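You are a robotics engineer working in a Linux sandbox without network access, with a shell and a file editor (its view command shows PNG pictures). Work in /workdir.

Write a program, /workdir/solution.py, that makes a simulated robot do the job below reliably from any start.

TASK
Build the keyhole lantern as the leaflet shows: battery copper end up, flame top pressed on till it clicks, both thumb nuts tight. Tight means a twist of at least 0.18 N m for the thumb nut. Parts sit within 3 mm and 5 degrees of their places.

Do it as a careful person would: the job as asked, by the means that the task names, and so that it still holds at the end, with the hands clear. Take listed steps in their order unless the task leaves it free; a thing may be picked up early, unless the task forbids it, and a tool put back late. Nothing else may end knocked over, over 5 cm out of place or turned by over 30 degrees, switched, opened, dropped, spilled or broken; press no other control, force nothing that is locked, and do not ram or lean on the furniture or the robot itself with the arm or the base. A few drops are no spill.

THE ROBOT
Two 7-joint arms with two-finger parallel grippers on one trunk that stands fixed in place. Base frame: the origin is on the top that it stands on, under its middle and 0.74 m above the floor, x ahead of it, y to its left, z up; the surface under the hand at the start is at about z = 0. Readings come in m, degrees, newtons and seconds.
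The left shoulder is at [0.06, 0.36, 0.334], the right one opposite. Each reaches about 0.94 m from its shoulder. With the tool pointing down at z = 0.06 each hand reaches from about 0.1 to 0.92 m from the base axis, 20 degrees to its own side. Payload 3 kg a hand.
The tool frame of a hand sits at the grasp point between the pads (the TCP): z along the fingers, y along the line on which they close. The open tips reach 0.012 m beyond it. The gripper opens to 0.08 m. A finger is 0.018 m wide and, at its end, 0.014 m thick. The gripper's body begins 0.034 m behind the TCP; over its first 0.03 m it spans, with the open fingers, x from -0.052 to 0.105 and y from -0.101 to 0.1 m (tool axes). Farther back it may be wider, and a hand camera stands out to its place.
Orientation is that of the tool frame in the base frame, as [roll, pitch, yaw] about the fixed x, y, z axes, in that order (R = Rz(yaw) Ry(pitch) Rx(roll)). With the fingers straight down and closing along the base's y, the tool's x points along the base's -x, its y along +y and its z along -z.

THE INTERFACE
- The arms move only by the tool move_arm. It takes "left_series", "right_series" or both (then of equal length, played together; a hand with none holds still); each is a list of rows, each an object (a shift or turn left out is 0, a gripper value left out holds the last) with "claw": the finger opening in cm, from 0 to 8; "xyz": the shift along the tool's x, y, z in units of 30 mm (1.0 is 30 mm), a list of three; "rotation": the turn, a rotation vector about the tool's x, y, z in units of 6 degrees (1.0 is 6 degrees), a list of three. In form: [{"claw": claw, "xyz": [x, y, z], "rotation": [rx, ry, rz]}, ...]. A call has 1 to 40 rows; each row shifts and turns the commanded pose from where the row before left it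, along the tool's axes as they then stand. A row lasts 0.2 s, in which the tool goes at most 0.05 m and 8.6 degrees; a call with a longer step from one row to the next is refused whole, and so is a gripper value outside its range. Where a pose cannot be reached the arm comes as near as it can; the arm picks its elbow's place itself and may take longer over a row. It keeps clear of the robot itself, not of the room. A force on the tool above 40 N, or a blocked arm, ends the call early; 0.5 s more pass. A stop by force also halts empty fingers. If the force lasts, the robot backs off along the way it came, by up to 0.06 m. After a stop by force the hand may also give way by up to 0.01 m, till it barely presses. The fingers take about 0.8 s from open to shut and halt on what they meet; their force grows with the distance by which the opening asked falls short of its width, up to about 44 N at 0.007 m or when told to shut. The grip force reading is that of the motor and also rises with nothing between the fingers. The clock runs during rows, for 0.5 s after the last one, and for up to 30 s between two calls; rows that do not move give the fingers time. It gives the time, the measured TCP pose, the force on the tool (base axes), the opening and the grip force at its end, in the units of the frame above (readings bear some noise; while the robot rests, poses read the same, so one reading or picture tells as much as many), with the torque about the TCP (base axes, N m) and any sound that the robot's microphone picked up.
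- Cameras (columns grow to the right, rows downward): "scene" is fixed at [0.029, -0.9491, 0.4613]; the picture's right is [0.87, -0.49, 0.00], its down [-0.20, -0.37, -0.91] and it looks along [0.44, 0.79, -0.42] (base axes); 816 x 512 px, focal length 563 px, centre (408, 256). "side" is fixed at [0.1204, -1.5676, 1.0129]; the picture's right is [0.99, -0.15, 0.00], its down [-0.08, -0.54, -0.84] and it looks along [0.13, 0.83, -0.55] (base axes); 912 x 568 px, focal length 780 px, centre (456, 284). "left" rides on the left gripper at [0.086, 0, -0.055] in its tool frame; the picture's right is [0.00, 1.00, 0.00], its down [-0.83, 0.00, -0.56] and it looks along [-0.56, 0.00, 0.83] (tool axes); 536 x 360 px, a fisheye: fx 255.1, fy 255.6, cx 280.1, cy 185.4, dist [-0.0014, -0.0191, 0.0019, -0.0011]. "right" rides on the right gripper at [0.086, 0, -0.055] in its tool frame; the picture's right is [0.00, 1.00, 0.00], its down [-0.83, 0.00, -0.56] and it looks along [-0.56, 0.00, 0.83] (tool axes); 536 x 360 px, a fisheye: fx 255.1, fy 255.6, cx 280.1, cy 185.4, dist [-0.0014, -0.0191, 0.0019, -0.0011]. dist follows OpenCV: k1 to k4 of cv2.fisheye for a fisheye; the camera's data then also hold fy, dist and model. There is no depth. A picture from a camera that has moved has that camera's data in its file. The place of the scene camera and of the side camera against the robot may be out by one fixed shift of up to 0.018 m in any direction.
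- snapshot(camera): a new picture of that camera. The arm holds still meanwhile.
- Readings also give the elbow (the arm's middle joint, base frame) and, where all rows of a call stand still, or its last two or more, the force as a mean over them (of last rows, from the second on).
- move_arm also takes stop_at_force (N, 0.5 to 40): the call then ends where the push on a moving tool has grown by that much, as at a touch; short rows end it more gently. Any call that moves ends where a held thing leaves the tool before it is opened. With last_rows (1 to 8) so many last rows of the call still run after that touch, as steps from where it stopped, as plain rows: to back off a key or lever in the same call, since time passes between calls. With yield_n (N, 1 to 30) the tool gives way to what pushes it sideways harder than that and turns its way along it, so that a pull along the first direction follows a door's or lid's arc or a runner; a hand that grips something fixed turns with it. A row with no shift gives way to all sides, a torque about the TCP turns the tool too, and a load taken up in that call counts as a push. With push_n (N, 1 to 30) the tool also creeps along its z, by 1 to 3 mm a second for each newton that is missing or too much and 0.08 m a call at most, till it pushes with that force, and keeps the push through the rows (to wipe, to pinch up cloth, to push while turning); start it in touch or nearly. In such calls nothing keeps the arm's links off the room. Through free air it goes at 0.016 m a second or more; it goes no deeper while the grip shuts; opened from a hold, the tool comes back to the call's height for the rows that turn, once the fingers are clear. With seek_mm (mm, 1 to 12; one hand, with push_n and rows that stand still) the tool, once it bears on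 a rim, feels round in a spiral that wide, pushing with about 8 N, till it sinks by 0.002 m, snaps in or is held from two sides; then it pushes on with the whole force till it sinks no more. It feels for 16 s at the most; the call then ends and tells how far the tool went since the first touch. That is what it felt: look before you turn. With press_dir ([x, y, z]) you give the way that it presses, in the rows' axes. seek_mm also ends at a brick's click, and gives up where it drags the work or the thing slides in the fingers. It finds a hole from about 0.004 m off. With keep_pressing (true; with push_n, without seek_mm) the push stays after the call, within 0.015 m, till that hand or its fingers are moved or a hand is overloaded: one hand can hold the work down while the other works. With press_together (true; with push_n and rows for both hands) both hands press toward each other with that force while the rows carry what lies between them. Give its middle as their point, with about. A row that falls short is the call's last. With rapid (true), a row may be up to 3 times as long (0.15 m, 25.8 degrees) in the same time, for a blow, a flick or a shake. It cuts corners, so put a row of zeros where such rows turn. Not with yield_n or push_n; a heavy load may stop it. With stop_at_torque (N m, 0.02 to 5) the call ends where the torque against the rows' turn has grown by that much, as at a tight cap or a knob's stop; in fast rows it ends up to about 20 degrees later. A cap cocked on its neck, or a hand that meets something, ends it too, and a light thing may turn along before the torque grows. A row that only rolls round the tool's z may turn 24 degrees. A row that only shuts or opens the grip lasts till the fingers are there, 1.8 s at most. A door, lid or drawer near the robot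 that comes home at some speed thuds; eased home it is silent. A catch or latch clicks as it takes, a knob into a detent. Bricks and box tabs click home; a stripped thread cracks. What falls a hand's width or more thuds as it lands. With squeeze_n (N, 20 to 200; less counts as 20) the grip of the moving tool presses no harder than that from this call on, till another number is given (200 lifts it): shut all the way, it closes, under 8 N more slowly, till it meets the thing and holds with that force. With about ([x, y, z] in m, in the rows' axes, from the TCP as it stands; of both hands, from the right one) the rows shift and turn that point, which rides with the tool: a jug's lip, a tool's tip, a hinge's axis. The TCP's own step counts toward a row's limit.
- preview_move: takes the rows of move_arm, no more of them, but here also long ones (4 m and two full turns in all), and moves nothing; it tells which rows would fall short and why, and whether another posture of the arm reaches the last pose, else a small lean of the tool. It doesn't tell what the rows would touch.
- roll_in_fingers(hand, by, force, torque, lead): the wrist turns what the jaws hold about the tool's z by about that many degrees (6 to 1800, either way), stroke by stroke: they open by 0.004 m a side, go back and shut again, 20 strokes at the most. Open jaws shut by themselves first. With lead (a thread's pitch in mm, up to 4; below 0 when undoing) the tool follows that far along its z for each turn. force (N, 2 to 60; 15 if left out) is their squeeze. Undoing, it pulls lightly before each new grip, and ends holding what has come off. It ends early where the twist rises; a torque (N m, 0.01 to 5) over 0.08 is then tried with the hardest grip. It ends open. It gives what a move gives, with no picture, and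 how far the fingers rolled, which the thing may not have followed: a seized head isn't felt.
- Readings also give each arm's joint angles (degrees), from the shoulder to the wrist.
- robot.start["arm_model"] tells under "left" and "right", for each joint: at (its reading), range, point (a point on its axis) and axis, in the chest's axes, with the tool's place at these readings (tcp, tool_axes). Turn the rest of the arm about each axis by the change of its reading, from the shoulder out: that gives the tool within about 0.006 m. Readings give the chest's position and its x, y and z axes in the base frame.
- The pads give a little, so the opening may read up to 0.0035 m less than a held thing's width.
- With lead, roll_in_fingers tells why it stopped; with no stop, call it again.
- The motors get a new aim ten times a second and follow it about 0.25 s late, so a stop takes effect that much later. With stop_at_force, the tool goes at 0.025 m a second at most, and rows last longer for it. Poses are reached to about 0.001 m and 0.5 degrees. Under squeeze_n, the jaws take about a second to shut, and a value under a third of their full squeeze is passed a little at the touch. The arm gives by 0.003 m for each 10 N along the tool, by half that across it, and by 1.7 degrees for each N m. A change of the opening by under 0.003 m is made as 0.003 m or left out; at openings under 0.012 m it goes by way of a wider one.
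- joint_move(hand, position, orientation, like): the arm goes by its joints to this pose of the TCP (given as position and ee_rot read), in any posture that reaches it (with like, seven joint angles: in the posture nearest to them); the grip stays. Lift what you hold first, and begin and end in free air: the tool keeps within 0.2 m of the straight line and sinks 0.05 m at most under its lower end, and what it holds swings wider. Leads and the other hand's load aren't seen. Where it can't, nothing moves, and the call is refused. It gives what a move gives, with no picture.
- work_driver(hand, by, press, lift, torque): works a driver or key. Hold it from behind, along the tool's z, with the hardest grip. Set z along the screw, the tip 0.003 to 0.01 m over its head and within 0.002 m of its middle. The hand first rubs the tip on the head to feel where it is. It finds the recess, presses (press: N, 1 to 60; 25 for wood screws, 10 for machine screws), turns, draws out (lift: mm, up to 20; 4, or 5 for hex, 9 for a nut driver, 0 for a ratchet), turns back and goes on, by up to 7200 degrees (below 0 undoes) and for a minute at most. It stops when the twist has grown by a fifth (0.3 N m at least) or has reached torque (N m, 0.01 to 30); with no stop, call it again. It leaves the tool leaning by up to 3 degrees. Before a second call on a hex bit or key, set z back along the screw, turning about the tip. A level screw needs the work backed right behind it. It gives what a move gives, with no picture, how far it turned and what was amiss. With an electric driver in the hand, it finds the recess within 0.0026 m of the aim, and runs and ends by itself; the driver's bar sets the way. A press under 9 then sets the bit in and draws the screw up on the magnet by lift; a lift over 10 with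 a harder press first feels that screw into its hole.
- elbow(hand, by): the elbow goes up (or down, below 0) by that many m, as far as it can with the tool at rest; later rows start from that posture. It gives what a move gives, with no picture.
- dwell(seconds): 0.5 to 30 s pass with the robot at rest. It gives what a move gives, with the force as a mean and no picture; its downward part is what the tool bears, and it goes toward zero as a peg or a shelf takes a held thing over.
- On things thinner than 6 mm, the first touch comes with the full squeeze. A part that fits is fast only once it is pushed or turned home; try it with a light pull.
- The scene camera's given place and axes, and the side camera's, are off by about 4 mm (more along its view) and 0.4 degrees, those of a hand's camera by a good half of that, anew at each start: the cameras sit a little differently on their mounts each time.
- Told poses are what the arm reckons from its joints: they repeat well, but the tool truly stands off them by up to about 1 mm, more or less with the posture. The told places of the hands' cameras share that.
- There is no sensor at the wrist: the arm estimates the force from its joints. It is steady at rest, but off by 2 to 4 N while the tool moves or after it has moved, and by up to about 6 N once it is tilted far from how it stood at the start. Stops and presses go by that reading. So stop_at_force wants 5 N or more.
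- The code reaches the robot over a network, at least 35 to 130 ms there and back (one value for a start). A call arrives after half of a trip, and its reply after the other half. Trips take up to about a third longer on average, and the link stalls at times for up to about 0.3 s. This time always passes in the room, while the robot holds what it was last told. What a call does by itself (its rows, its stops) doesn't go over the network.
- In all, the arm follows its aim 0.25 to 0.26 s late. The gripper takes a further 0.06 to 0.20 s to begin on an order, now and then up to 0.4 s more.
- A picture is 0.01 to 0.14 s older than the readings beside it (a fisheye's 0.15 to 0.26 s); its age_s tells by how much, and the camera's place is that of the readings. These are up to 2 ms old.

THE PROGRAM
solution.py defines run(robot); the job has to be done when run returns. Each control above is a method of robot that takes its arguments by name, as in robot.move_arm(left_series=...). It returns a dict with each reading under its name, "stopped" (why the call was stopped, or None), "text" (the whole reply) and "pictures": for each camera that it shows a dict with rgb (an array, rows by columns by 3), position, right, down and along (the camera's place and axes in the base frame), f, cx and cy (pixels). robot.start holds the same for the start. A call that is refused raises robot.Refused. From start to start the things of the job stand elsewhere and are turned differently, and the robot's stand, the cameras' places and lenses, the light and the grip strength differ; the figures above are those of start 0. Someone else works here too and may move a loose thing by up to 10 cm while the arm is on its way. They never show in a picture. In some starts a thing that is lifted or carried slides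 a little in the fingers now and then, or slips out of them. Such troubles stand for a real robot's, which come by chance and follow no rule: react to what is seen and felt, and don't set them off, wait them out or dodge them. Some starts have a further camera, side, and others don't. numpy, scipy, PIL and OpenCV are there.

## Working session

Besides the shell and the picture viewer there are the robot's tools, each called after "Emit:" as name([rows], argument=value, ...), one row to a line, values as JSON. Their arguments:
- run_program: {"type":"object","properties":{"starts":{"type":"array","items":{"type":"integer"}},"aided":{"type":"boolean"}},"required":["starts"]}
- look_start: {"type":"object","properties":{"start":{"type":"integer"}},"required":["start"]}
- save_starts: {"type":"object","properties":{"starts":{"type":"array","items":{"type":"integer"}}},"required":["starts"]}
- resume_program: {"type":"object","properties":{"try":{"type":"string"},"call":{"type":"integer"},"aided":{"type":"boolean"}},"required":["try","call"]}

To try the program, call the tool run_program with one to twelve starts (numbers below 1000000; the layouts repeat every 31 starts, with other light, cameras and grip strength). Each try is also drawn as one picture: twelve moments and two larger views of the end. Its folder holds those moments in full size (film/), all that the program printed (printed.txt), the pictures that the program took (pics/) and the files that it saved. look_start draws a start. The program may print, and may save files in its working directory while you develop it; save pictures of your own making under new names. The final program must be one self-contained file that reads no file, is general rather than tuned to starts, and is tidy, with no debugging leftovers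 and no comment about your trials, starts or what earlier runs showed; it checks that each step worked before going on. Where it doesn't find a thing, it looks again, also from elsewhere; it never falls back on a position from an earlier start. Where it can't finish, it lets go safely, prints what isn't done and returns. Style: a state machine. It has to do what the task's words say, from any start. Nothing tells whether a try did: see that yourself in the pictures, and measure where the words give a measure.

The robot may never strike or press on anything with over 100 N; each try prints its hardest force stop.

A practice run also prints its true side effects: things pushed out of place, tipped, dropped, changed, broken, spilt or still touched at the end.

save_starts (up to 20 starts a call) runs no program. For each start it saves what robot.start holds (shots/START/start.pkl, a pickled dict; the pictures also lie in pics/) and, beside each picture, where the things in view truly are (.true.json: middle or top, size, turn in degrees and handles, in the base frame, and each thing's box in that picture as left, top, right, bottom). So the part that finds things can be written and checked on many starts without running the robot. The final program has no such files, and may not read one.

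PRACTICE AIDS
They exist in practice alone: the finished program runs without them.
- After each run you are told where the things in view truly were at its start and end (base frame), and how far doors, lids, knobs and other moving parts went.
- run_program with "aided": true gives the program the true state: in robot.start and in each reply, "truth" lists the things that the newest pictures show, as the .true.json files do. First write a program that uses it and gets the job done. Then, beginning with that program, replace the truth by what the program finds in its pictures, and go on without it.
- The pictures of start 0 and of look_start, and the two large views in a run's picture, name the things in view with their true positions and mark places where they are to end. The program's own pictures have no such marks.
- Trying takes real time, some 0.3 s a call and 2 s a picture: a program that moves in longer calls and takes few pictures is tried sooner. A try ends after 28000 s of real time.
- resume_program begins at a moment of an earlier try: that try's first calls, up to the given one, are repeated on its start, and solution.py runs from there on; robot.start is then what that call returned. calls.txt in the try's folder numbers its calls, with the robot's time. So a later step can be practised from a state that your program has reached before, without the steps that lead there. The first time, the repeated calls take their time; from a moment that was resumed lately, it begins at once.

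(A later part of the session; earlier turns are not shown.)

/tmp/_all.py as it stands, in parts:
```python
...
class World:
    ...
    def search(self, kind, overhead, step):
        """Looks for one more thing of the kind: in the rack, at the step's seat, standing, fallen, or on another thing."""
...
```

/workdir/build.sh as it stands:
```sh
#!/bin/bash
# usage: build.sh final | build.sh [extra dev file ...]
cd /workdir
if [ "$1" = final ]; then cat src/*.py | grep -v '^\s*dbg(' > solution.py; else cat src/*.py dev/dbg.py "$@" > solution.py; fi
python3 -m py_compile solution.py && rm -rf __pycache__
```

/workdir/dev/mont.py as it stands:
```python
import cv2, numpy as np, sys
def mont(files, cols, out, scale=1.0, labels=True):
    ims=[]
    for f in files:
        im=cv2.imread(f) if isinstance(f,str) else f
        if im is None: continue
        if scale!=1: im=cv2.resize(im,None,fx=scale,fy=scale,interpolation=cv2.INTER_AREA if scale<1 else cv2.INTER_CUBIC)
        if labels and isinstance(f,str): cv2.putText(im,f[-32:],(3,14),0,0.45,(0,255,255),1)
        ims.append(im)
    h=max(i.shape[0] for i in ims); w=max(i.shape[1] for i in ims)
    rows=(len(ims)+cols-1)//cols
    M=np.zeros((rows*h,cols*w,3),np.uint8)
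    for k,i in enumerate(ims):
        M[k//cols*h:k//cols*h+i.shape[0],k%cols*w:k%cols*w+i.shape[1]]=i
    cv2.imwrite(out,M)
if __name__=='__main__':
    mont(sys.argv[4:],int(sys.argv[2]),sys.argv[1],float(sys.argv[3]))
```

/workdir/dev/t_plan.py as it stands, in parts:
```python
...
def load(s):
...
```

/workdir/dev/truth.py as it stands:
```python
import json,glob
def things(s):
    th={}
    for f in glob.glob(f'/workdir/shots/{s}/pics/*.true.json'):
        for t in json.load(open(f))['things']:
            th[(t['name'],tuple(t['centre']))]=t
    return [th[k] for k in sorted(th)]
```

```bash
cd /workdir && sed -n 130,256p src/30_vision.py; grep -n "def rack_shape" -A14 src/20_shapes.py; grep -n "def panel_shape" -A16 src/20_shapes.py; grep -n "def post_shape" -A12 src/20_shapes.py; grep -n "fallen" -B1 -A3 src/10_geometry.py; grep -n "def spread" -A5 src/*.py
```

```text
    def plain(self, pixels):
        """The contrast at which an edge just stands out from the grain."""
        return 1.5 * self.grain + 0.015 * self.sample(self.light, pixels)


# ---------------------------------------------------------------- fitting shapes to edges

class Trace:
    """The edges of one thing in one view, each with the picture's edges that lie near it."""

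    def __init__(self, thing, view, scene, reach):
        self.thing, self.view = thing, view
        eye = view.pose[:3, 3]
        outline = thing.shape.outline(transform(inverse(thing.pose), eye))
        points = transform(thing.pose, outline[:, :3])
        tangents = outline[:, 3:] @ thing.pose[:3, :3].T
        others = [other for other in scene if other is not thing]
        self.shown = view.sees(points, [thing, *others], own=thing)
        self.shown &= np.abs((unit(points - eye) * tangents).sum(axis=1)) < 0.975
        self.local = outline[self.shown, :3]
        if not len(self):
            return
        self.pixels = view.project(points[self.shown])
        along = unit(view.project(points[self.shown] + MM * tangents[self.shown]) - self.pixels)
        self.normals = along[:, ::-1] * [1, -1]
        steps = np.arange(-reach - 1, reach + 1.1, 0.5)
        line = self.pixels[:, None] + steps[None, :, None] * self.normals[:, None]
        profile = np.mean([view.contrast(line + side * along[:, None], self.normals[:, None])
                           for side in (-1, 0, 1)], axis=0) / view.plain(self.pixels)[:, None]
        before, peak, after = profile[:, :-2], profile[:, 1:-1], profile[:, 2:]
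        bend = np.minimum(before - 2 * peak + after, -1e-6)
        self.places = steps[1:-1] + np.clip(0.25 * (before - after) / bend, -0.25, 0.25)
        self.strengths = np.where((peak >= before) & (peak > after) & (peak > 0.7), peak, 0)

    def __len__(self):
        return len(self.local)

    def misses(self, width):
        """Each point's distance in pixels from its likeliest edge, and the trust that edge earns."""
        points = transform(self.thing.pose, self.local)
        moved = ((self.view.project(points) - self.pixels) * self.normals).sum(axis=1)
        apart = self.places - moved[:, None]
        best = np.argmax(self.strengths ** 0.7 * np.exp(-0.5 * (apart / width) ** 2), axis=1)
        rows = np.arange(len(best))
        strength = self.strengths[rows, best] ** 2
        return apart[rows, best], strength / (strength + 2.0)

    def leverage(self, frame):
        """Pixels that each point moves across its edge for a twist of the thing in the given frame."""
        points = transform(self.thing.pose, self.local)
        here = self.view.project(points)
        slope = np.stack([((self.view.project(points + 1e-5 * axis) - here) * self.normals).sum(axis=1) / 1e-5
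                          for axis in frame[:3, :3].T], axis=1)
        return np.hstack([slope, np.cross(transform(inverse(frame), points), slope)])


def spread(millimetres, degrees):
    """How far a pose may be off: along and about its three axes."""
    return np.concatenate([np.ones(3) * millimetres * MM, np.radians(np.ones(3) * degrees)])


MOUNTING = spread((1.2, 1.2, 2.4), 0.25)


@dataclass
class Unknown:
    """A pose to be fitted: an attribute of its owner, free by `spread` in the axes of `frame`."""
    owner: object
    attribute: str
    spread: np.ndarray
    frame: np.ndarray = field(default_factory=lambda: np.eye(4))

    def __post_init__(self):
        self.start = getattr(self.owner, self.attribute).copy()
        self.twist = np.zeros(6)

    def move(self, step):
        self.twist = self.twist + step
        setattr(self.owner, self.attribute, nudged(self.start @ self.frame, self.twist) @ inverse(self.frame))

    def leverage(self, trace):
        if self.owner is trace.thing:
            return trace.leverage(trace.thing.pose @ self.frame)
        if self.owner is trace.view or self.owner is trace.view.camera:
            return -trace.leverage(trace.view.pose)
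        return np.zeros((len(trace), 6))


def fit(things, views, scene, unknowns, reaches, fingers=False):
    """Moves the unknowns till the edges of the things, and of the fingers if asked, lie on the pictures' edges."""
    stiffness = np.concatenate([unknown.spread for unknown in unknowns]) ** -2
    for reach in reaches:
        traces = [trace for view in views for thing in [*things, *[view.hand] * fingers]
                  if len(trace := Trace(thing, view, scene, reach))]
        if not traces:
            return
        levers = np.vstack([np.hstack([unknown.leverage(trace) for unknown in unknowns]) for trace in traces])
        for width in reach * np.array([0.8, 0.6, 0.45, 0.4]):
            misses, trust = np.hstack([trace.misses(width) for trace in traces])
            weights = trust / (1 + (misses / (0.6 * width)) ** 2) ** 2
            twists = np.concatenate([unknown.twist for unknown in unknowns])
            step = np.linalg.solve(levers.T @ (levers * weights[:, None]) + np.diag(stiffness),
                                   levers.T @ (weights * misses) - stiffness * twists)
            for unknown, part in zip(unknowns, step.reshape(-1, 6)):
                unknown.move(part)


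def edge_support(thing, views, scene):
    """The share of the thing's edges in view that the pictures bear out; less where little of it is in view."""
    traces = [trace for view in views if len(trace := Trace(thing, view, scene, 2))]
    if not traces:
        return 0.0
    misses, trust = np.hstack([trace.misses(1.0) for trace in traces])
    enough = min(0.15 * len(views), 0.8) * len(thing.shape.edges)
    return float(np.sum(trust * np.exp(-0.5 * (misses / 0.8) ** 2)) / max(len(trust), enough))


def grip_support(part, view, scene):
    """Like edge_support, with each edge counting by how far it would move if the part slid between the pads."""
    trace = Trace(part, view, scene, 2)
    if not len(trace):
        return 0.0
    misses, trust = trace.misses(1.0)
    weights = np.linalg.norm(trace.leverage(view.tool)[:, [0, 2, 4]] * [1, 1, 20], axis=1)
    return float(np.average(trust * np.exp(-0.5 * misses ** 2), weights=weights))


150:def rack_shape():
151-    return Shape(box(220, 160, (0, 25.6), 'grey wood')).rectangle(220, 160, 25.6).rectangle(220, 160, 0)
152-
153-
154-def tray_shape():
155-    shape = Shape(box(160, 104, (0, 3), 'red'))
156-    for side in SIDES:
157-        shape.solids += [box(177, (side * 54, side * 60.5), (3, 30)), box((side * 82, side * 88.5), 121, (3, 30))]
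158-        shape.path([(-70, side * 60.5, 30), (70, side * 60.5, 30)]).path([(side * 88.5, -45, 30), (side * 88.5, 45, 30)])
159-    return shape
160-
161-
162-def block_shape():
163-    return Shape(box(40, 40, (0, 20), 'grey wood')).rectangle(40, 40, 20).rectangle(40, 40, 0).circle(14.5, 20)
112:def panel_shape():
113-    half = [(39.2, 2), (39.2, 128.1), (32.1, 128.1), (21.1, 118.1)]
114-    profile = half + [(-x, z) for x, z in reversed(half)]
115-    shape = Shape(box(78.4, 7.4, (0, 36), 'pale wood'), box(78.4, 7.4, (90, 118), 'pale wood'), box(78.4, 7.4, (36, 90)),
116-                  *(box((side * 32, side * 39.2), 7.4, (118, 128)) for side in SIDES))
117-    for side in SIDES:
118-        shape.path([(x, side * 3.7, z) for x, z in profile], closed=True)
119-    for x, z in profile:
120-        shape.path([(x, -3.7, z), (x, 0, z), (x, 3.7, z)])
121-    return shape
122-
123-
124-def roof_shape():
125-    shape = Shape(box(189.8, 139.2, (0, 12.4), 'red wood'), box(44, 44, (12, 26)), box(38, 38, (26, 29)))
126-    shape.rectangle(189.8, 139.2, 0).rectangle(189.8, 139.2, 12.4).rectangle(44, 44, 12.4).rectangle(44, 44, 26)
127-    return shape.circle(7, 12.4, x=-ROD_X).circle(7, 12.4, x=ROD_X)
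128-
97:def post_shape():
98-    """Its grooves face +x and +y, and a tenon takes up its lowest 14 mm."""
99-    face, wall, bottom, length = 11.8, 4.3, 6.9, (14, 144.2)
100-    section = [(-face, -face), (face, -face), (face, -wall), (bottom, -wall), (bottom, wall), (face, wall),
101-               (face, face), (wall, face), (wall, bottom), (-wall, bottom), (-wall, face), (-face, face)]
102-    blocks = (((-face, bottom),) * 2, ((0, face), (-face, -wall)), ((-face, -wall), (0, face)), ((wall, face),) * 2)
103-    shape = Shape(*(box(x, y, length, 'dark wood') for x, y in blocks), box(18, 18, (0, 14)))
104-    for z in length:
105-        shape.path([(x, y, z) for x, y in section], closed=True)
106-    for x, y in section:
107-        if max(abs(x), abs(y)) == face:
108-            shape.path([(x, y, z) for z in length])
109-    return shape
266-    @property
267:    def fallen(self):
268-        return lean(self.pose) > 20
269-
270-    def hides(self, eye, points, grown):
src/30_vision.py:186:def spread(millimetres, degrees):
src/30_vision.py-187-    """How far a pose may be off: along and about its three axes."""
src/30_vision.py-188-    return np.concatenate([np.ones(3) * millimetres * MM, np.radians(np.ones(3) * degrees)])
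src/30_vision.py-189-
src/30_vision.py-190-
src/30_vision.py-191-MOUNTING = spread((1.2, 1.2, 2.4), 0.25)
```

```bash
cd /workdir && python3 - <<'E'
import glob,re
for d in sorted(glob.glob('runs/03[67]_*')+glob.glob('runs/04[239]_*')):
    try: L=open(d+'/log.txt').read().splitlines()
    except: continue
    last='';plan='';out=[]
    for l in L:
        m=re.match(r'\[(\d+) (\d+)s\] ([A-Z]+) (.*)',l)
        if ' plan ' in l: plan=l
        if m and m[3]=='TROUBLE':
            if 'left the tool' in l or 'slipped' in l:
                r=re.search(r'row (\d+)',l)
                out.append(f"{last}{':r'+r[1] if r else ''}@{m[2]}")
        elif m: last=m[3][:5]+' '+m[4]
    if out: print(d[5:],'|'.join(out))
E
```

```text
036_start1 GRASP thumb nut:r9@1120|GRASP thumb nut:r5@1200
037_start1 GRASP thumb nut:r6@1156
037_start13 GRASP post:r4@529|GRASP thumb nut:r5@1051
037_start4 GRASP handle:r4@848
037_start8 GRASP battery:r9@270|GRASP battery:r5@350|CARRY thumb nut@1106|GRASP thumb nut:r4@1407|GRASP thumb nut:r6@1477
042_start18 GRASP roof:r8@784
042_start19 GRASP roof:r6@746|GRASP thumb nut:r4@1064
042_start26 GRASP post:r4@336|GRASP post:r4@508|GRASP panel:r5@749
043_start38 GRASP handle:r9@911|GRASP thumb nut:r4@1171
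043_start43 GRASP dish:r8@114
043_start44 GRASP post:r4@393|GRASP thumb nut:r4@876|ALIGN thumb nut:r9@1148
043_start48 GRASP post:r4@578|GRASP post:r4@705|GRASP roof:r4@1055|GRASP thumb nut:r9@1209
049_start54 GRASP panel:r4@612
049_start58 GRASP dish:r5@117|GRASP post:r4@612|GRASP panel:r4@1054|CARRY thumb nut@1280
049_start62 GRASP dish:r6@182
049_start64 CARRY amber tube@333|GRASP roof:r5@801
```

```bash
cd /workdir && cat dev/x_fall.py dev/resume.py dev/mk.py; sed -n 1,200p dev/dbg.py | cut -c1-220
```

```text
def harness(robot, names, drops, seed=0, heights=(0.0, 0.1)):
    b = Builder(robot); b.steps[:] = [s for s in b.steps if s.kind.name in names]
    rng = np.random.default_rng(seed); left = Counter(drops); leave = Builder.leave
    def dropping(self):
        p = self.plan
        if _LOG['state'] == 'GRASP' and p.origin is not None and lean(p.origin) < 10 and left[p.part.kind.name] > 0:
            left[p.part.kind.name] -= 1
            way = glide(self.visit.knee, self.visit.gate, 0.01); at = way[min(int(rng.uniform(*heights) / 0.01), len(way) - 1)]
            p.arm.move(self.visit.knee, at)
            p.arm.move(at @ turn('y', rng.uniform(-14, 14) * p.part.kind.stands))
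            p.arm.grip(OPEN); raise Trouble('DROPPED ON PURPOSE')
        leave(self)
    Builder.leave = dropping
    b.run()

def tightness(robot):
    global NUT_SQUEEZE
    NUT_SQUEEZE = 20
    b = Builder(robot); b.steps[:] = [s for s in b.steps if s.kind is NUT]
    def nut(self):
        self.plan.arm.look(); T = _LOG['truth']; T = T['things'] if isinstance(T, dict) and 'things' in T else T
        return min((t for t in T if 'nut' in t['name']), key=lambda t: np.linalg.norm(np.array(t['centre']) - self.plan.arm.tool[:3, 3]), default=None)
    def testing(self):
        plan, arm = self.plan, self.plan.arm
        dbg('   TEST', nut(self))
        for squeeze in (20, 20, 24, 24, 28, 28, 34, 34, 200, 200):
            self.surround(-25); arm.roll(50, 0, squeeze_n=squeeze); f = arm.reading('finger_force')
            arm.roll(-50, plan.opening(2.5), squeeze_n=200); t = nut(self)
            dbg('   TEST squeeze', squeeze, f, t and (t['yaw'], t['foot_top_z']))
        for torque in (0.14, 0.18, 0.22, 0.26, 0.3, 0.36):
            self.surround(-25); ok = arm.wrench(50, 32, torque, PITCH); t = nut(self)
            dbg('   TEST wrench', torque, ok, t and (t['yaw'], t['foot_top_z']))
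        self.fastened.add(plan.goal); return State.RELEASE
    Builder.tighten = testing
    b.run()

def in_carry(robot, names, name, nth, share):
    b = Builder(robot); b.steps[:] = [s for s in b.steps if s.kind.name in names]
    count = Counter(); travel = Builder.travel
    def dropping(self, arm, target, posture, load=NO_LOAD):
        if _LOG['state'] == 'CARRY' and len(load) and self.plan.part.kind.name == name:
            count[name] += 1
            if count[name] in nth:
                at = shift(*share * (target - arm.aim)[:3, 3]) @ arm.aim
                arm.move(at @ turn('x', 20 * (name == 'handle')))
                arm.grip(OPEN); raise Trouble('DROPPED ON PURPOSE')
        travel(self, arm, target, posture, load)
    Builder.travel = dropping
    b.run()
"""usage: resume.py RUN CALL [extra.py]: builds a solution that goes on from the state entered at that log call number."""
import sys, pickle, subprocess
run, call = sys.argv[1], int(sys.argv[2])
f = open(f'{run}/states.pkl', 'rb'); states = []
try:
    while True: states.append(pickle.load(f))
except EOFError: pass
n, t, state, blob = next(s for s in states if s[0] == call)
lines = [l.split() for l in open(f'{run}/calls.txt')]
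m = [l for l in lines if l and l[0].isdigit() and abs(float(l[1]) - t) < 0.06]; print('state', state, 'calls.txt:', m); n = int(m[-1][0])
extra = open(sys.argv[3]).read() if len(sys.argv) > 3 else 'def go(b, state): b.state = state; b.run()\n'
open('/tmp/_resume.py', 'w').write(f"\n{extra}\n_BLOB = {blob!r}\ndef run(robot):\n    go(_restore(robot, {n}, _BLOB), State.{state})\n")
subprocess.run(['bash', '/workdir/build.sh', '/tmp/_resume.py'])
"""usage: mk.py harness.py 'START: expr' ... builds a solution that runs expr (with robot) at that start (<31)."""
import sys,pickle,subprocess
out=open(sys.argv[1]).read()+'\ndef run(robot):\n    here = np.array(robot.start["left_position"])\n'
for a in sys.argv[2:]:
    s,e=a.split(':',1); p=pickle.load(open(f'/workdir/shots/{int(s)}/start.pkl','rb'))['left_position']
    out+=f'    if np.abs(here - {list(map(float,p))}).max() < 0.002: return {e.strip()}\n'
open('/tmp/_h.py','w').write(out); subprocess.run(['bash','/workdir/build.sh','/tmp/_h.py'])


import time as _time
_LOG = {'file': None, 'link': None, 'calls': 0, 't0': _time.time()}
def show(T): return f"({T[0,3]*1000:.1f},{T[1,3]*1000:.1f},{T[2,3]*1000:.1f}) yaw {heading(T[:3,0]):.1f} lean {lean(T):.1f}"
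def tw(T): t = twist_between(np.eye(4), T); return np.round(np.r_[t[:3] * 1000, np.degrees(t[3:])], 2)
np.set_printoptions(suppress=True, linewidth=200)
def dbg(*a):
    if _LOG['file'] is None: _LOG['file'] = open('log.txt', 'w')
    print(f"[{_LOG['calls']} {_LOG['link'].readings['time_s'] if _LOG['link'] else 0:.0f}s]", *a, file=_LOG['file'], flush=True)
_call = Link.call
def _counted(self, control, **kw):
    _LOG['link'] = self
    reply = _call(self, control, **kw); _LOG['calls'] += 1
    if control == 'preview_move' and 'fall short' in reply['text']: dbg('   preview:', reply['text'][:250])
    if reply.get('stopped'): dbg('   stopped:', reply['stopped'][:110])
    extra = [l for l in reply['text'].split('\n') if control != 'snapshot' and not l.startswith(('time_s', 'left_', 'right_', 'chest', 'stop', 'left joints', 'right joints', 'every row'))]
    if extra and control != 'preview_move': dbg('   said:', control, ' | '.join(extra)[:400])
    if reply.get('truth'): _LOG['truth'] = reply['truth']
    return reply
Link.call = _counted

def truth_of(part):
    T = _LOG.get('truth')
    if not T: return ''
    T = T['things'] if isinstance(T, dict) and 'things' in T else T
    try:
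        c = transform(part.pose, part.shape.bounds.centre)
        ts = [t for t in T if part.kind.name.split()[-1] in t['name']]
        t = min(ts, key=lambda t: np.linalg.norm(np.array(t['centre']) - c))
        return f"TRUE-est {np.round((np.array(t['centre']) - c) * 1000, 1)} yaw {t['yaw'] - heading(part.pose[:3, 0]):.1f} tilt {t['tilt']} z {t['foot_top_z']}"
    except Exception as e:
        return f'(no truth {type(e).__name__})'
def probe(b):
    if not _LOG.get('truth'): return ''
    view = b.plan.arm.look()
    return truth_of(Thing(b.plan.part.shape, view.tool @ b.plan.grip, b.plan.part.kind))

Refusal.__init__ = lambda self, text: dbg('   refused', text)
import pickle as _pickle
_DUMP = {'records': [], 'pending': None, 'builder': None}
_init = Builder.__init__
def _remember(self, robot):
    _init(self, robot); _DUMP['builder'] = self
Builder.__init__ = _remember
_look = Arm.look
def _looked(self):
    _flush()
    view = _look(self)
    _DUMP['pending'] = dict(call=_LOG['calls'], side=self.side, tool=view.tool, opening=self.opening, told=view.told, joints=self.joints, truth=_LOG.get('truth'), state=_LOG.get('state'), view=view)
    return view
Arm.look = _looked
def _flush():
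    rec, b = _DUMP['pending'], _DUMP['builder']
    if rec is None: return
    _DUMP['pending'] = None
    view = rec.pop('view')
    rec.update(mount=view.camera.mount, drift=view.drift, tint=view.camera.bench_tint, things=[(id(t), t.kind.name, t.pose.copy()) for t in [b.world.bench, *b.world.things[1:]] if t])
    if b.plan: rec.update(part=(id(b.plan.part), b.plan.part.kind.name, b.plan.part.pose.copy()), grip=b.plan.grip, goal=b.plan.goal.name)
    _DUMP['records'].append(rec)
    _pickle.dump(_DUMP['records'], open('looks.pkl', 'wb'))
_call2 = Link.call
def _flushed(self, control, **kw):
    _flush()
    return _call2(self, control, **kw)
Link.call = _flushed
_dbg = dbg
def dbg(*a):
    if a and isinstance(a[0], str) and a[0] in State.__members__: _LOG['state'] = a[0]
    _dbg(*a)
    if a and isinstance(a[0], str) and a[0] in State.__members__: _checkpoint(a[0])

import io as _io, zlib as _zlib
def _named(b):
    names = {('class', k): v for k, v in globals().items() if isinstance(v, type) and k in 'Thing Camera Chain Arm World Planner Plan Visit Step Shape Solid Link'.split()}
    for kind in (BENCH, BASE, RACK, *LOOSE_KINDS): names['kind', kind.name] = kind; names['shape', kind.name] = kind.shape
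    for step in b.steps: names['step', step.name] = step
    names['link',] = b.link; names['stand',] = b.world.stand; names['steps',] = b.steps
    for arm in b.arms: names['chain', arm.side] = arm.chain
    return names
def _checkpoint(state):
    b = _DUMP['builder']; ids = {id(v): k for k, v in _named(b).items()}
    class P(_pickle.Pickler):
        def persistent_id(self, o): return ('none',) if isinstance(o, View) else ('class', o.__name__) if isinstance(o, type) and o is globals().get(o.__name__) and o.__module__ == Thing.__module__ else ids.get(id(o))
    f = _io.BytesIO(); P(f).dump(b.__dict__)
    with open('states.pkl', 'ab') as out: _pickle.dump((_LOG['calls'], b.link.readings['time_s'], state, _zlib.compress(f.getvalue())), out)
def _restore(robot, calls, blob):
    b = Builder(robot); names = _named(b)
    class U(_pickle.Unpickler):
        def persistent_load(self, k): return globals()[k[1]] if k[0] == 'class' else names.get(k)
    fresh = dict(b.__dict__)
    b.__dict__.update(U(_io.BytesIO(_zlib.decompress(blob))).load())
    for old, new in zip([*fresh['arms'], fresh['world'], fresh['planner']], [*b.arms, b.world, b.planner]): new.__dict__ = {**old.__dict__, **new.__dict__}
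    b.views = []; _LOG['calls'] = calls; _LOG['link'] = b.link
    return b
```

```bash
cd /workdir && ls -d runs/040_* runs/039_*; tail -15 runs/040_start*/solution.py | grep "if np.abs(here" | sort -u | cut -c60-200; for d in runs/040_*; do echo "== $d $(ls $d/pics | wc -l)"; cat $d/printed.txt | cut -c1-90 | uniq -c | head -12; done; cat dev/lib.py | head -60; cat dev/near.py
```

```text
runs/039_start0
runs/039_start14
runs/039_start16
runs/039_start18
runs/039_start2
runs/039_start24
runs/039_start25
runs/039_start26
runs/039_start27
runs/039_start28
runs/039_start29
runs/039_start6
runs/040_start10
runs/040_start11
runs/040_start14
runs/040_start19
runs/040_start20
runs/040_start22
runs/040_start23
runs/040_start25
runs/040_start30
runs/040_start4
runs/040_start5
runs/040_start9
== runs/040_start10 238
      1 carry: DROPPED ON PURPOSE
      7 choose: no way found to bring the post 4
      1 Not done: post 4
== runs/040_start11 340
      1 grasp: stopped in row 4 (right hand): the held thing left the tool; the commanded pose is 
      1 carry: DROPPED ON PURPOSE
      5 choose: no way found to bring the panel 4
      2 grasp: the fingers did not close on the panel
      1 Not done: panel 4
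== runs/040_start14 324
      3 grasp: DROPPED ON PURPOSE
      1 grasp: stopped in row 4 (left hand): the held thing left the tool; the commanded pose is n
      6 choose: no way found to bring the thumb nut 2
      1 Not done: thumb nut 1, thumb nut 2
== runs/040_start19 564
      1 carry: DROPPED ON PURPOSE
      1 grasp: stopped in row 4 (left hand): the held thing left the tool; the commanded pose is n
      1 grasp: stopped in row 6 (right hand): the held thing left the tool; the commanded pose is 
      1 align: stopped in row 5 (left hand): the force on the tool passed its limit at 54 N (the r
      1 retry: the post does not go in
      1 approach: the post is not where it was
      1 align: the post met something above its seat
      1 settle: the post is not where it was
      1 align: the post has slipped out of the fingers
      2 approach: the post is not where it was
      1 settle: the post is not where it was
      1 align: the post met something above its seat
== runs/040_start20 840
      1 carry: DROPPED ON PURPOSE
      1 choose: no way found to bring the handle
      1 check: the handle is not seen where it was put
      3 retry: the handle does not go in
      1 approach: the handle is not where it was
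      3 retry: the handle does not go in
      1 approach: the handle is not where it was
      4 retry: the handle does not go in
      1 grasp: the handle is not where it was
      1 retry: the handle does not go in
      1 Not done: handle
== runs/040_start22 234
      1 carry: DROPPED ON PURPOSE
      6 choose: no way found to bring the post 4
      1 Not done: post 4
== runs/040_start23 310
      1 carry: DROPPED ON PURPOSE
      6 choose: no way found to bring the panel 4
      1 Not done: panel 4
== runs/040_start25 266
      2 grasp: DROPPED ON PURPOSE
      1 settle: the thumb nut is not where it was
      1 grasp: DROPPED ON PURPOSE
      1 settle: the thumb nut is not where it was
      1 The lantern is built.
== runs/040_start30 156
      1 carry: DROPPED ON PURPOSE
      6 choose: no way found to bring the handle
      1 Not done: handle
== runs/040_start4 80
      1 carry: DROPPED ON PURPOSE
== runs/040_start5 318
      1 carry: DROPPED ON PURPOSE
      7 choose: no way found to bring the panel 4
      1 Not done: panel 4
== runs/040_start9 192
      1 carry: DROPPED ON PURPOSE
      2 check: the roof is not seen where it was put
      3 choose: no way found to bring the roof
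import glob, json, re, sys, os, time
_src=''.join(open(f).read() for f in sorted(glob.glob('/workdir/src/*.py')))
open('/tmp/_all.py','w').write(_src)
exec(compile(_src,'/tmp/_all.py','exec'))
sys.path.insert(0,'/workdir/dev')
VERBOSE=[True]
def dbg(*a):
    if VERBOSE[0]: print(*a)
from mont import mont
from truth import things as true_things
_M=pose((0.0856,0,-0.0546),Rotation.from_matrix(np.array([[0,1,0],[-0.8266,0,-0.5628],[-0.5628,0,0.8266]]).T).as_matrix())
def load_pic(path):
    pic=json.load(open(path.replace('.png','.json'))); pic['rgb']=cv2.imread(path)[:,:,::-1].copy(); return pic
def load_view(path,camera,opening=0.08):
    pic=load_pic(path)
    tool=None
    if pic.get('model'):
        axes=np.array([pic['right'],pic['down'],pic['along']]).T
        tool=pose(pic['position'],Rotation.from_matrix(axes).as_matrix())@inverse(_M)
    v=View(pic,camera,tool,opening); v.name=path; return v
def overlay(view,things,scene,zoom=3,crop=None,size=None):
    im=view.rgb[:,:,::-1].astype(np.uint8)
    trs=[t for th in things if len(t:=Trace(th,view,scene,2))]
    x0,y0,x1,y1=0,0,im.shape[1],im.shape[0]
    if crop is not None:
        P=view.project(np.vstack([th.points() for th in things]))
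        x0,y0=np.clip(P.min(0)-crop,0,[x1-10,y1-10]).astype(int); x1,y1=np.clip(P.max(0)+crop,[x0+10,y0+10],[x1,y1]).astype(int)
    if size: zoom=size/max(x1-x0,y1-y0)
    im=cv2.resize(im[y0:y1,x0:x1],None,fx=zoom,fy=zoom,interpolation=cv2.INTER_CUBIC)
    for t in trs:
        m,w=t.misses(1.0)
        for p,mm,ww in zip(t.pixels,m,w):
            q=((p-[x0,y0]+0.5)*zoom-0.5)
            cv2.circle(im,(int(q[0]*16),int(q[1]*16)),16,(255,255,0) if ww>0.3 and abs(mm)<0.8 else (255,0,255),-1,cv2.LINE_AA,4)
    return im
def fit_dims(things,builder,dims,free,views,scene,unknowns,rounds=(4,3,2,2,2),sigma=2.0):
    dims=dict(dims); d0=dict(dims)
    stiff=np.concatenate([u.spread for u in unknowns]+[np.full(len(free),sigma)])**-2.
    for reach in rounds:
        sh=builder(**dims)
        for t in things: t.shape=sh
        trs=[t for th in things for v in views if len(t:=Trace(th,v,scene,reach))]
        alt=[builder(**{**dims,k:dims[k]+1e-4}) for k in free]
        L=[]
        for t in trs:
            eye=transform(inverse(t.thing.pose),t.view.pose[:3,3]); g=t.leverage(t.thing.pose)[:,:3]
            o=sh.outline(eye)
            cols=[(((a.outline(eye)-o)[t.shown,:3]*g).sum(1)/1e-4 if len(a.outline(eye))==len(o) else 0*g[:,0]) for a in alt]
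            L.append(np.hstack([u.leverage(t) for u in unknowns]+[np.array(cols).T.reshape(len(t),-1)]))
        L=np.vstack(L); width=reach*0.5
        m,tr=np.hstack([t.misses(width) for t in trs]); step=np.zeros(L.shape[1])
        tw=np.concatenate([u.twist for u in unknowns]+[[dims[k]-d0[k] for k in free]])
        for _ in range(5):
            w=tr/(1+((m-L@step)/(0.6*width))**2)**2
            H=L.T@(L*w[:,None])+np.diag(stiff); step=np.linalg.solve(H,L.T@(w*m)-stiff*tw)
        for i,u in enumerate(unknowns): u.move(step[6*i:6*i+6])
        for k,s in zip(free,step[6*len(unknowns):]): dims[k]+=s
    sd=np.sqrt(np.diag(np.linalg.inv(H)))[6*len(unknowns):]
    sh=builder(**dims)
    for t in things: t.shape=sh
"""usage: near.py 'RUN x y z [half] [lastcall]'... : the nearest of the last survey's views of a place, three a row."""
exec(open('/workdir/dev/looks.py').read())
import sys
ims=[]
for a in sys.argv[1:]:
    run,*n=a.split(); n=list(map(float,n)); P=np.array([n[:3]])/1000; half=int(n[3]) if len(n)>3 else 60
    calls=[r['call'] for r in pickle.load(open(f'runs/{run}/looks.pkl','rb')) if r['state']=='SURVEY' and r['call']<=(n[4] if len(n)>4 else 1e9)][-10:]
    rs=[r for r in each_look(f'runs/{run}',lambda r:r['call'] in calls) if r['view'].sees(P,[])[0]]
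    rs=sorted(rs,key=lambda r:np.linalg.norm(r['view'].pose[:3,3]-P[0]))[:3]
    for r in rs:
        v=r['view']; px=v.project(P[0]).astype(int)
        im=np.clip(v.rgb*1.2,0,255).astype(np.uint8)[...,::-1]; im=np.pad(im,((half,half),(half,half),(0,0)))[px[1]:px[1]+2*half,px[0]:px[0]+2*half]
        im=cv2.resize(im,(250,250),interpolation=cv2.INTER_CUBIC); cv2.putText(im,f"{run} {r['call']}",(4,14),0,0.5,(0,255,255)); ims.append(im)
    ims+=[np.zeros((250,250,3),np.uint8)]*(3-len(rs))
tiles(ims,6 if len(ims)>3 else 3,250)tail: option used in invalid context -- 1
```

```bash
cd /workdir && sed -n 1,150p src/60_planning.py
```

```text
# ---------------------------------------------------------------- ways for the arms

LIMIT = 60.0        # the most that a way may cost for being crowded
CRUISE = 0.24       # how high the lowest point of hand and load travels
FRONT = 0.16        # how far before the stand the hands travel
STEEPEST = 61.0     # how far the fingers may lean from the upright
LENS = shift(0.0856, 0.0, -0.0546)
NO_LOAD = np.zeros((0, 3))
SHY = 22.0          # how many millimetres the arms keep from the robot of their own accord
TRUNK = (Thing(Shape(drum(22 + 2 * SHY, (60, 1000))), shift(0.015) @ turn('y', -13)),
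         Thing(Shape(*(drum(132 + 2 * SHY, (0, 300), x=60, y=side * 360) for side in SIDES)), np.eye(4)))


def crowding(gap, comfort):
    """A cost that is 1 at the comfortable gap and grows fast below it."""
    return (comfort / np.maximum(gap, 1e-5)) ** 2


@dataclass
class Visit:
    """A way down to a tool pose: from a gate high up, along the fingers to a knee, and from there straight down."""
    gate: np.ndarray
    knee: np.ndarray
    tool: np.ndarray
    twist: float = 0.0      # how far the hand turns to either side when it is there
    drawback: float = 0.0   # what it costs apart from crowding
    posture: np.ndarray = None
    cost: float = np.inf

    @classmethod
    def to(cls, tool, load, straight, twist=0.0, drawback=0.0):
        knee = raised(tool, straight)
        rise = max(CRUISE - transform(knee, np.vstack([load, [0, 0, 0.012]]))[:, 2].min(), 0.0)
        x, y = -tool[:2, 2] * min(rise, 0.15)
        if knee[0, 3] + x < FRONT:
            x, y = FRONT - knee[0, 3], 0.0
        return cls(shift(x, y, rise) @ knee, knee, tool, twist, drawback)

    @property
    def stages(self):
        return [self.gate, self.knee, self.tool, *(self.tool @ turn('z', side * self.twist) for side in SIDES if self.twist)]


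class Room:
    """What one arm has to keep clear of, with the other in a given posture."""

    def __init__(self, world, arm, other, other_posture):
        self.arm, self.chain = arm, arm.chain
        self.fixtures = [world.stand, *TRUNK, *world.walls]
        self.cloud = np.vstack([-UP, *(thing.points() for thing in world.things[1:])])
        self.tree = cKDTree(self.cloud)
        self.other_balls = other.chain.balls(other_posture)[0], other.chain.ball_radii + SHY * MM
        self.picks = {}     # the best visit for each grasp that has been weighed

    def wide_gaps(self, joints, tools, points):
        """For each posture, the room that the arm and the tool's points have from the fixtures and the robot."""
        links, balls, radii = self.chain.ball_links, self.chain.balls(joints), self.chain.ball_radii
        moving, trunk = (links >= 3) & (links < 7), links <= 2
        centres = np.concatenate([balls[:, moving], points @ tools[:, :3, :3].transpose(0, 2, 1) + tools[:, None, :3, 3]], axis=1)
        sizes = np.concatenate([radii[moving], np.zeros(len(points))])
        outer = np.concatenate([links[moving] == 6, np.ones(len(points), bool)])
        gaps = np.min([fixture.gap(centres.reshape(-1, 3)) for fixture in self.fixtures], axis=0).reshape(len(tools), -1)
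        others, other_radii = self.other_balls
        gaps = np.minimum(gaps, (np.linalg.norm(centres[:, :, None] - others, axis=-1) - other_radii).min(axis=-1))
        own = np.linalg.norm(centres[:, outer, None] - balls[:, None, trunk], axis=-1) - radii[trunk]
        gaps[:, outer] = np.minimum(gaps[:, outer], own.min(axis=-1))
        arm = np.minimum(self.tree.query(balls[:, moving], distance_upper_bound=0.2)[0], balls[:, moving, 2]) - radii[moving]
        return np.minimum((gaps - sizes).min(axis=1), arm.min(axis=1))

    def hand_cost(self, tool, opening):
        """How crowded the fingers and the rest of the hand are by the things on the bench."""
        hand = hand_shape(opening)
        points = transform(inverse(tool), self.cloud[self.cloud[:, 2] > tool[2, 3] - 0.04])
        points = points[hand.bounds.gap(points) < 0.02]
        gaps = np.array([solid.gap(points).min(initial=0.05) for solid in hand.solids])
        height = transform(tool, hand.hull[hand.hull[:, 2] < -0.03])[:, 2].min()
        return crowding(gaps[:FINGER_SOLIDS].min(), 3 * MM) + crowding(min(gaps[FINGER_SOLIDS:].min(), height), 5 * MM)

    def arm_costs(self, stages, opening):
        """For each run of tool poses: the posture at its start, and how crowded and cramped the arm gets on the way."""
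        starts, reached = self.chain.postures(stages[:, 0])
        joints, costs, hull = starts, np.zeros(len(stages)), hand_shape(opening).hull
        for tools in stages.swapaxes(0, 1):
            joints, there = self.chain.solve(tools, joints, rounds=7)
            reached &= there
            cramp = crowding(self.chain.slack(joints), 10.0)
            costs = np.maximum(costs, crowding(self.wide_gaps(joints, tools, hull), 20 * MM) + cramp)
        return starts, np.where(reached, costs, np.inf)

    def best_visit(self, visits, opening, load, limit=LIMIT):
        """The least crowded of the visits, with its posture and cost filled in."""
        best, hull = Visit(None, None, None), hand_shape(opening).hull
        visits = [visit for visit in visits if visit.drawback < limit and not self.arm.is_barred(visit.tool)]
        if not visits:
            return best
        gates, costs = self.arm_costs(np.array([visit.stages for visit in visits]), opening)
        costs += [visit.drawback for visit in visits]
        for index in np.argsort(costs):
            if costs[index] < min(best.cost, limit):
                visit = visits[index]
                cost = costs[index] + self.hand_cost(visit.tool, opening)
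                if cost < min(best.cost, limit) and lean(visit.tool) < 175:
                    above = max(self.hand_cost(raised(visit.tool, up), opening) for up in (0.02, 0.04, 0.06))
                    cost = max(cost, costs[index] + above)
                    swept = np.vstack([transform(tool, np.vstack([load, hull])) for tool in glide(visit.knee, visit.gate, 0.02)])
                    cost += crowding(self.tree.query(swept, distance_upper_bound=0.1)[0].min(), 10 * MM)
                    cost += crowding(min(fixture.gap(swept).min() for fixture in self.fixtures), 5 * MM)
                if cost < min(best.cost, limit):
                    best = replace(visit, posture=gates[index], cost=cost)
        return best

    def route_cost(self, postures, points):
        joints = np.vstack([np.linspace(before, after, 2 + int(np.abs(after - before).max() / 4))
                            for before, after in zip(postures, postures[1:])])
        tools = self.chain.tools(joints)
        swept = np.vstack([transform(tool, points) for tool in tools])
        low = min(self.tree.query(swept, distance_upper_bound=0.1)[0].min(), swept[:, 2].min() - 0.1)
        effort = np.abs(np.diff(postures, axis=0)).max(axis=1).sum() / 200 + 0.3 * len(postures)
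        return effort + crowding(low, 30 * MM) + crowding(self.wide_gaps(joints, tools, points).min(), 30 * MM)

    def legs(self, start, end):
        """The joints' way from start to end, cut up till the tool keeps near a straight line on each leg."""
        places = self.chain.tools(np.linspace(start, end, 9))[:, :3, 3]
        bulge = np.linalg.norm(places - np.linspace(places[0], places[-1], 9), axis=1).max()
        if bulge < 0.09 and places[:, 2].min() > min(places[0, 2], places[-1, 2]) - 0.025:
            return [end]
        return self.legs(start, (start + end) / 2) + self.legs((start + end) / 2, end)

    def route(self, start, end, points):
        """The postures by which the arm gets from start to end through free air."""
        ends = np.array([start, end])
        lifted, _ = self.chain.solve(raised(self.chain.tools(ends), 0.12), ends)
        hubs = [shift(x, y * self.arm.outward, 0.48) @ hand_down(0) for x, y in ((0.34, 0.1), (0.33, 0.4))]
        hubs, _ = self.chain.postures(np.array(hubs))
        hubs[:, 6] = ends[:, 6].mean()
        options = [[start, *via, end] for via in ([], lifted[:1], lifted[1:], lifted, hubs[:1], hubs[1:])]
        options += [[start, lifted[0], hub, lifted[1], end] for hub in hubs]
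        strays = np.random.default_rng(0).normal(ends.mean(axis=0), (25, 15, 25, 20, 30, 25, 30), (150, 7))
        options += [[start, stray, end] for stray in strays[self.chain.slack(strays) > 5]]
        costs = []
        for option in options:
            costs.append(self.route_cost(np.array(option), points))
            if min(costs) < max(3, len(costs) / 3):
                break
        dbg('   route', len(costs), round(min(costs), 1))
        if min(costs) > 100:
            raise Refusal('no free way for the arm')
        postures = options[np.argmin(costs)]
```

```bash
cd /workdir && for s in 10 11 22 23 5 19 20 30; do python3 - <<E
import pickle
R=pickle.load(open('runs/040_start$s/looks.pkl','rb'))
c=[r['call'] for r in R if r['state']=='SURVEY']
b=[T for i,n,T in R[-1]['things'] if n=='base'][0]; k=[T for i,n,T in R[12]['things'] if n=='rack'][0]
print($s,c[19],len(c),(b[:2,3]*1000).round(),(k[:2,3]*1000).round(), bool(R[-1]['truth']))
T=R[19]['truth']
if T:
    T=T['things'] if isinstance(T,dict) else T
    for t in T:
        if t.get('tilt',0)>5: print('    ',t['name'],t['centre'],t['tilt'],t['foot_top_z'])
E
done
```

```text
10 192 80 [308.  73.] [408. 367.] True
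11 265 90 [337.  37.] [482. 272.] True
     lantern handle [0.492, 0.021, 0.028] 8 [0.0, 0.057]
22 230 70 [309. 217.] [408. 487.] True
23 365 70 [335. -11.] [447. 225.] True
5 298 80 [296.  -5.] [392. 277.] True
19 97 138 [332. 179.] [485. 423.] True
20 101 174 [301. -27.] [340. 297.] True
     lantern handle [0.42, 0.001, 0.011] 90 [0.0, 0.022]
30 97 70 [320.  30.] [409. 287.] True
     lantern handle [0.479, 0.098, 0.011] 90 [0.0, 0.022]
```

```bash
cd /workdir && python3 dev/near.py '040_start10 350 220 50 150 192' '040_start11 400 160 50 150 265' '040_start22 360 350 50 150 230' '040_start23 390 110 50 150 365' '040_start5 340 140 50 150 298' '040_start19 400 300 50 150 97' && python3 - <<'E'
import cv2
im=cv2.imread('/tmp/o.png'); print(im.shape)
E
```

```text
(750, 1500, 3)
```

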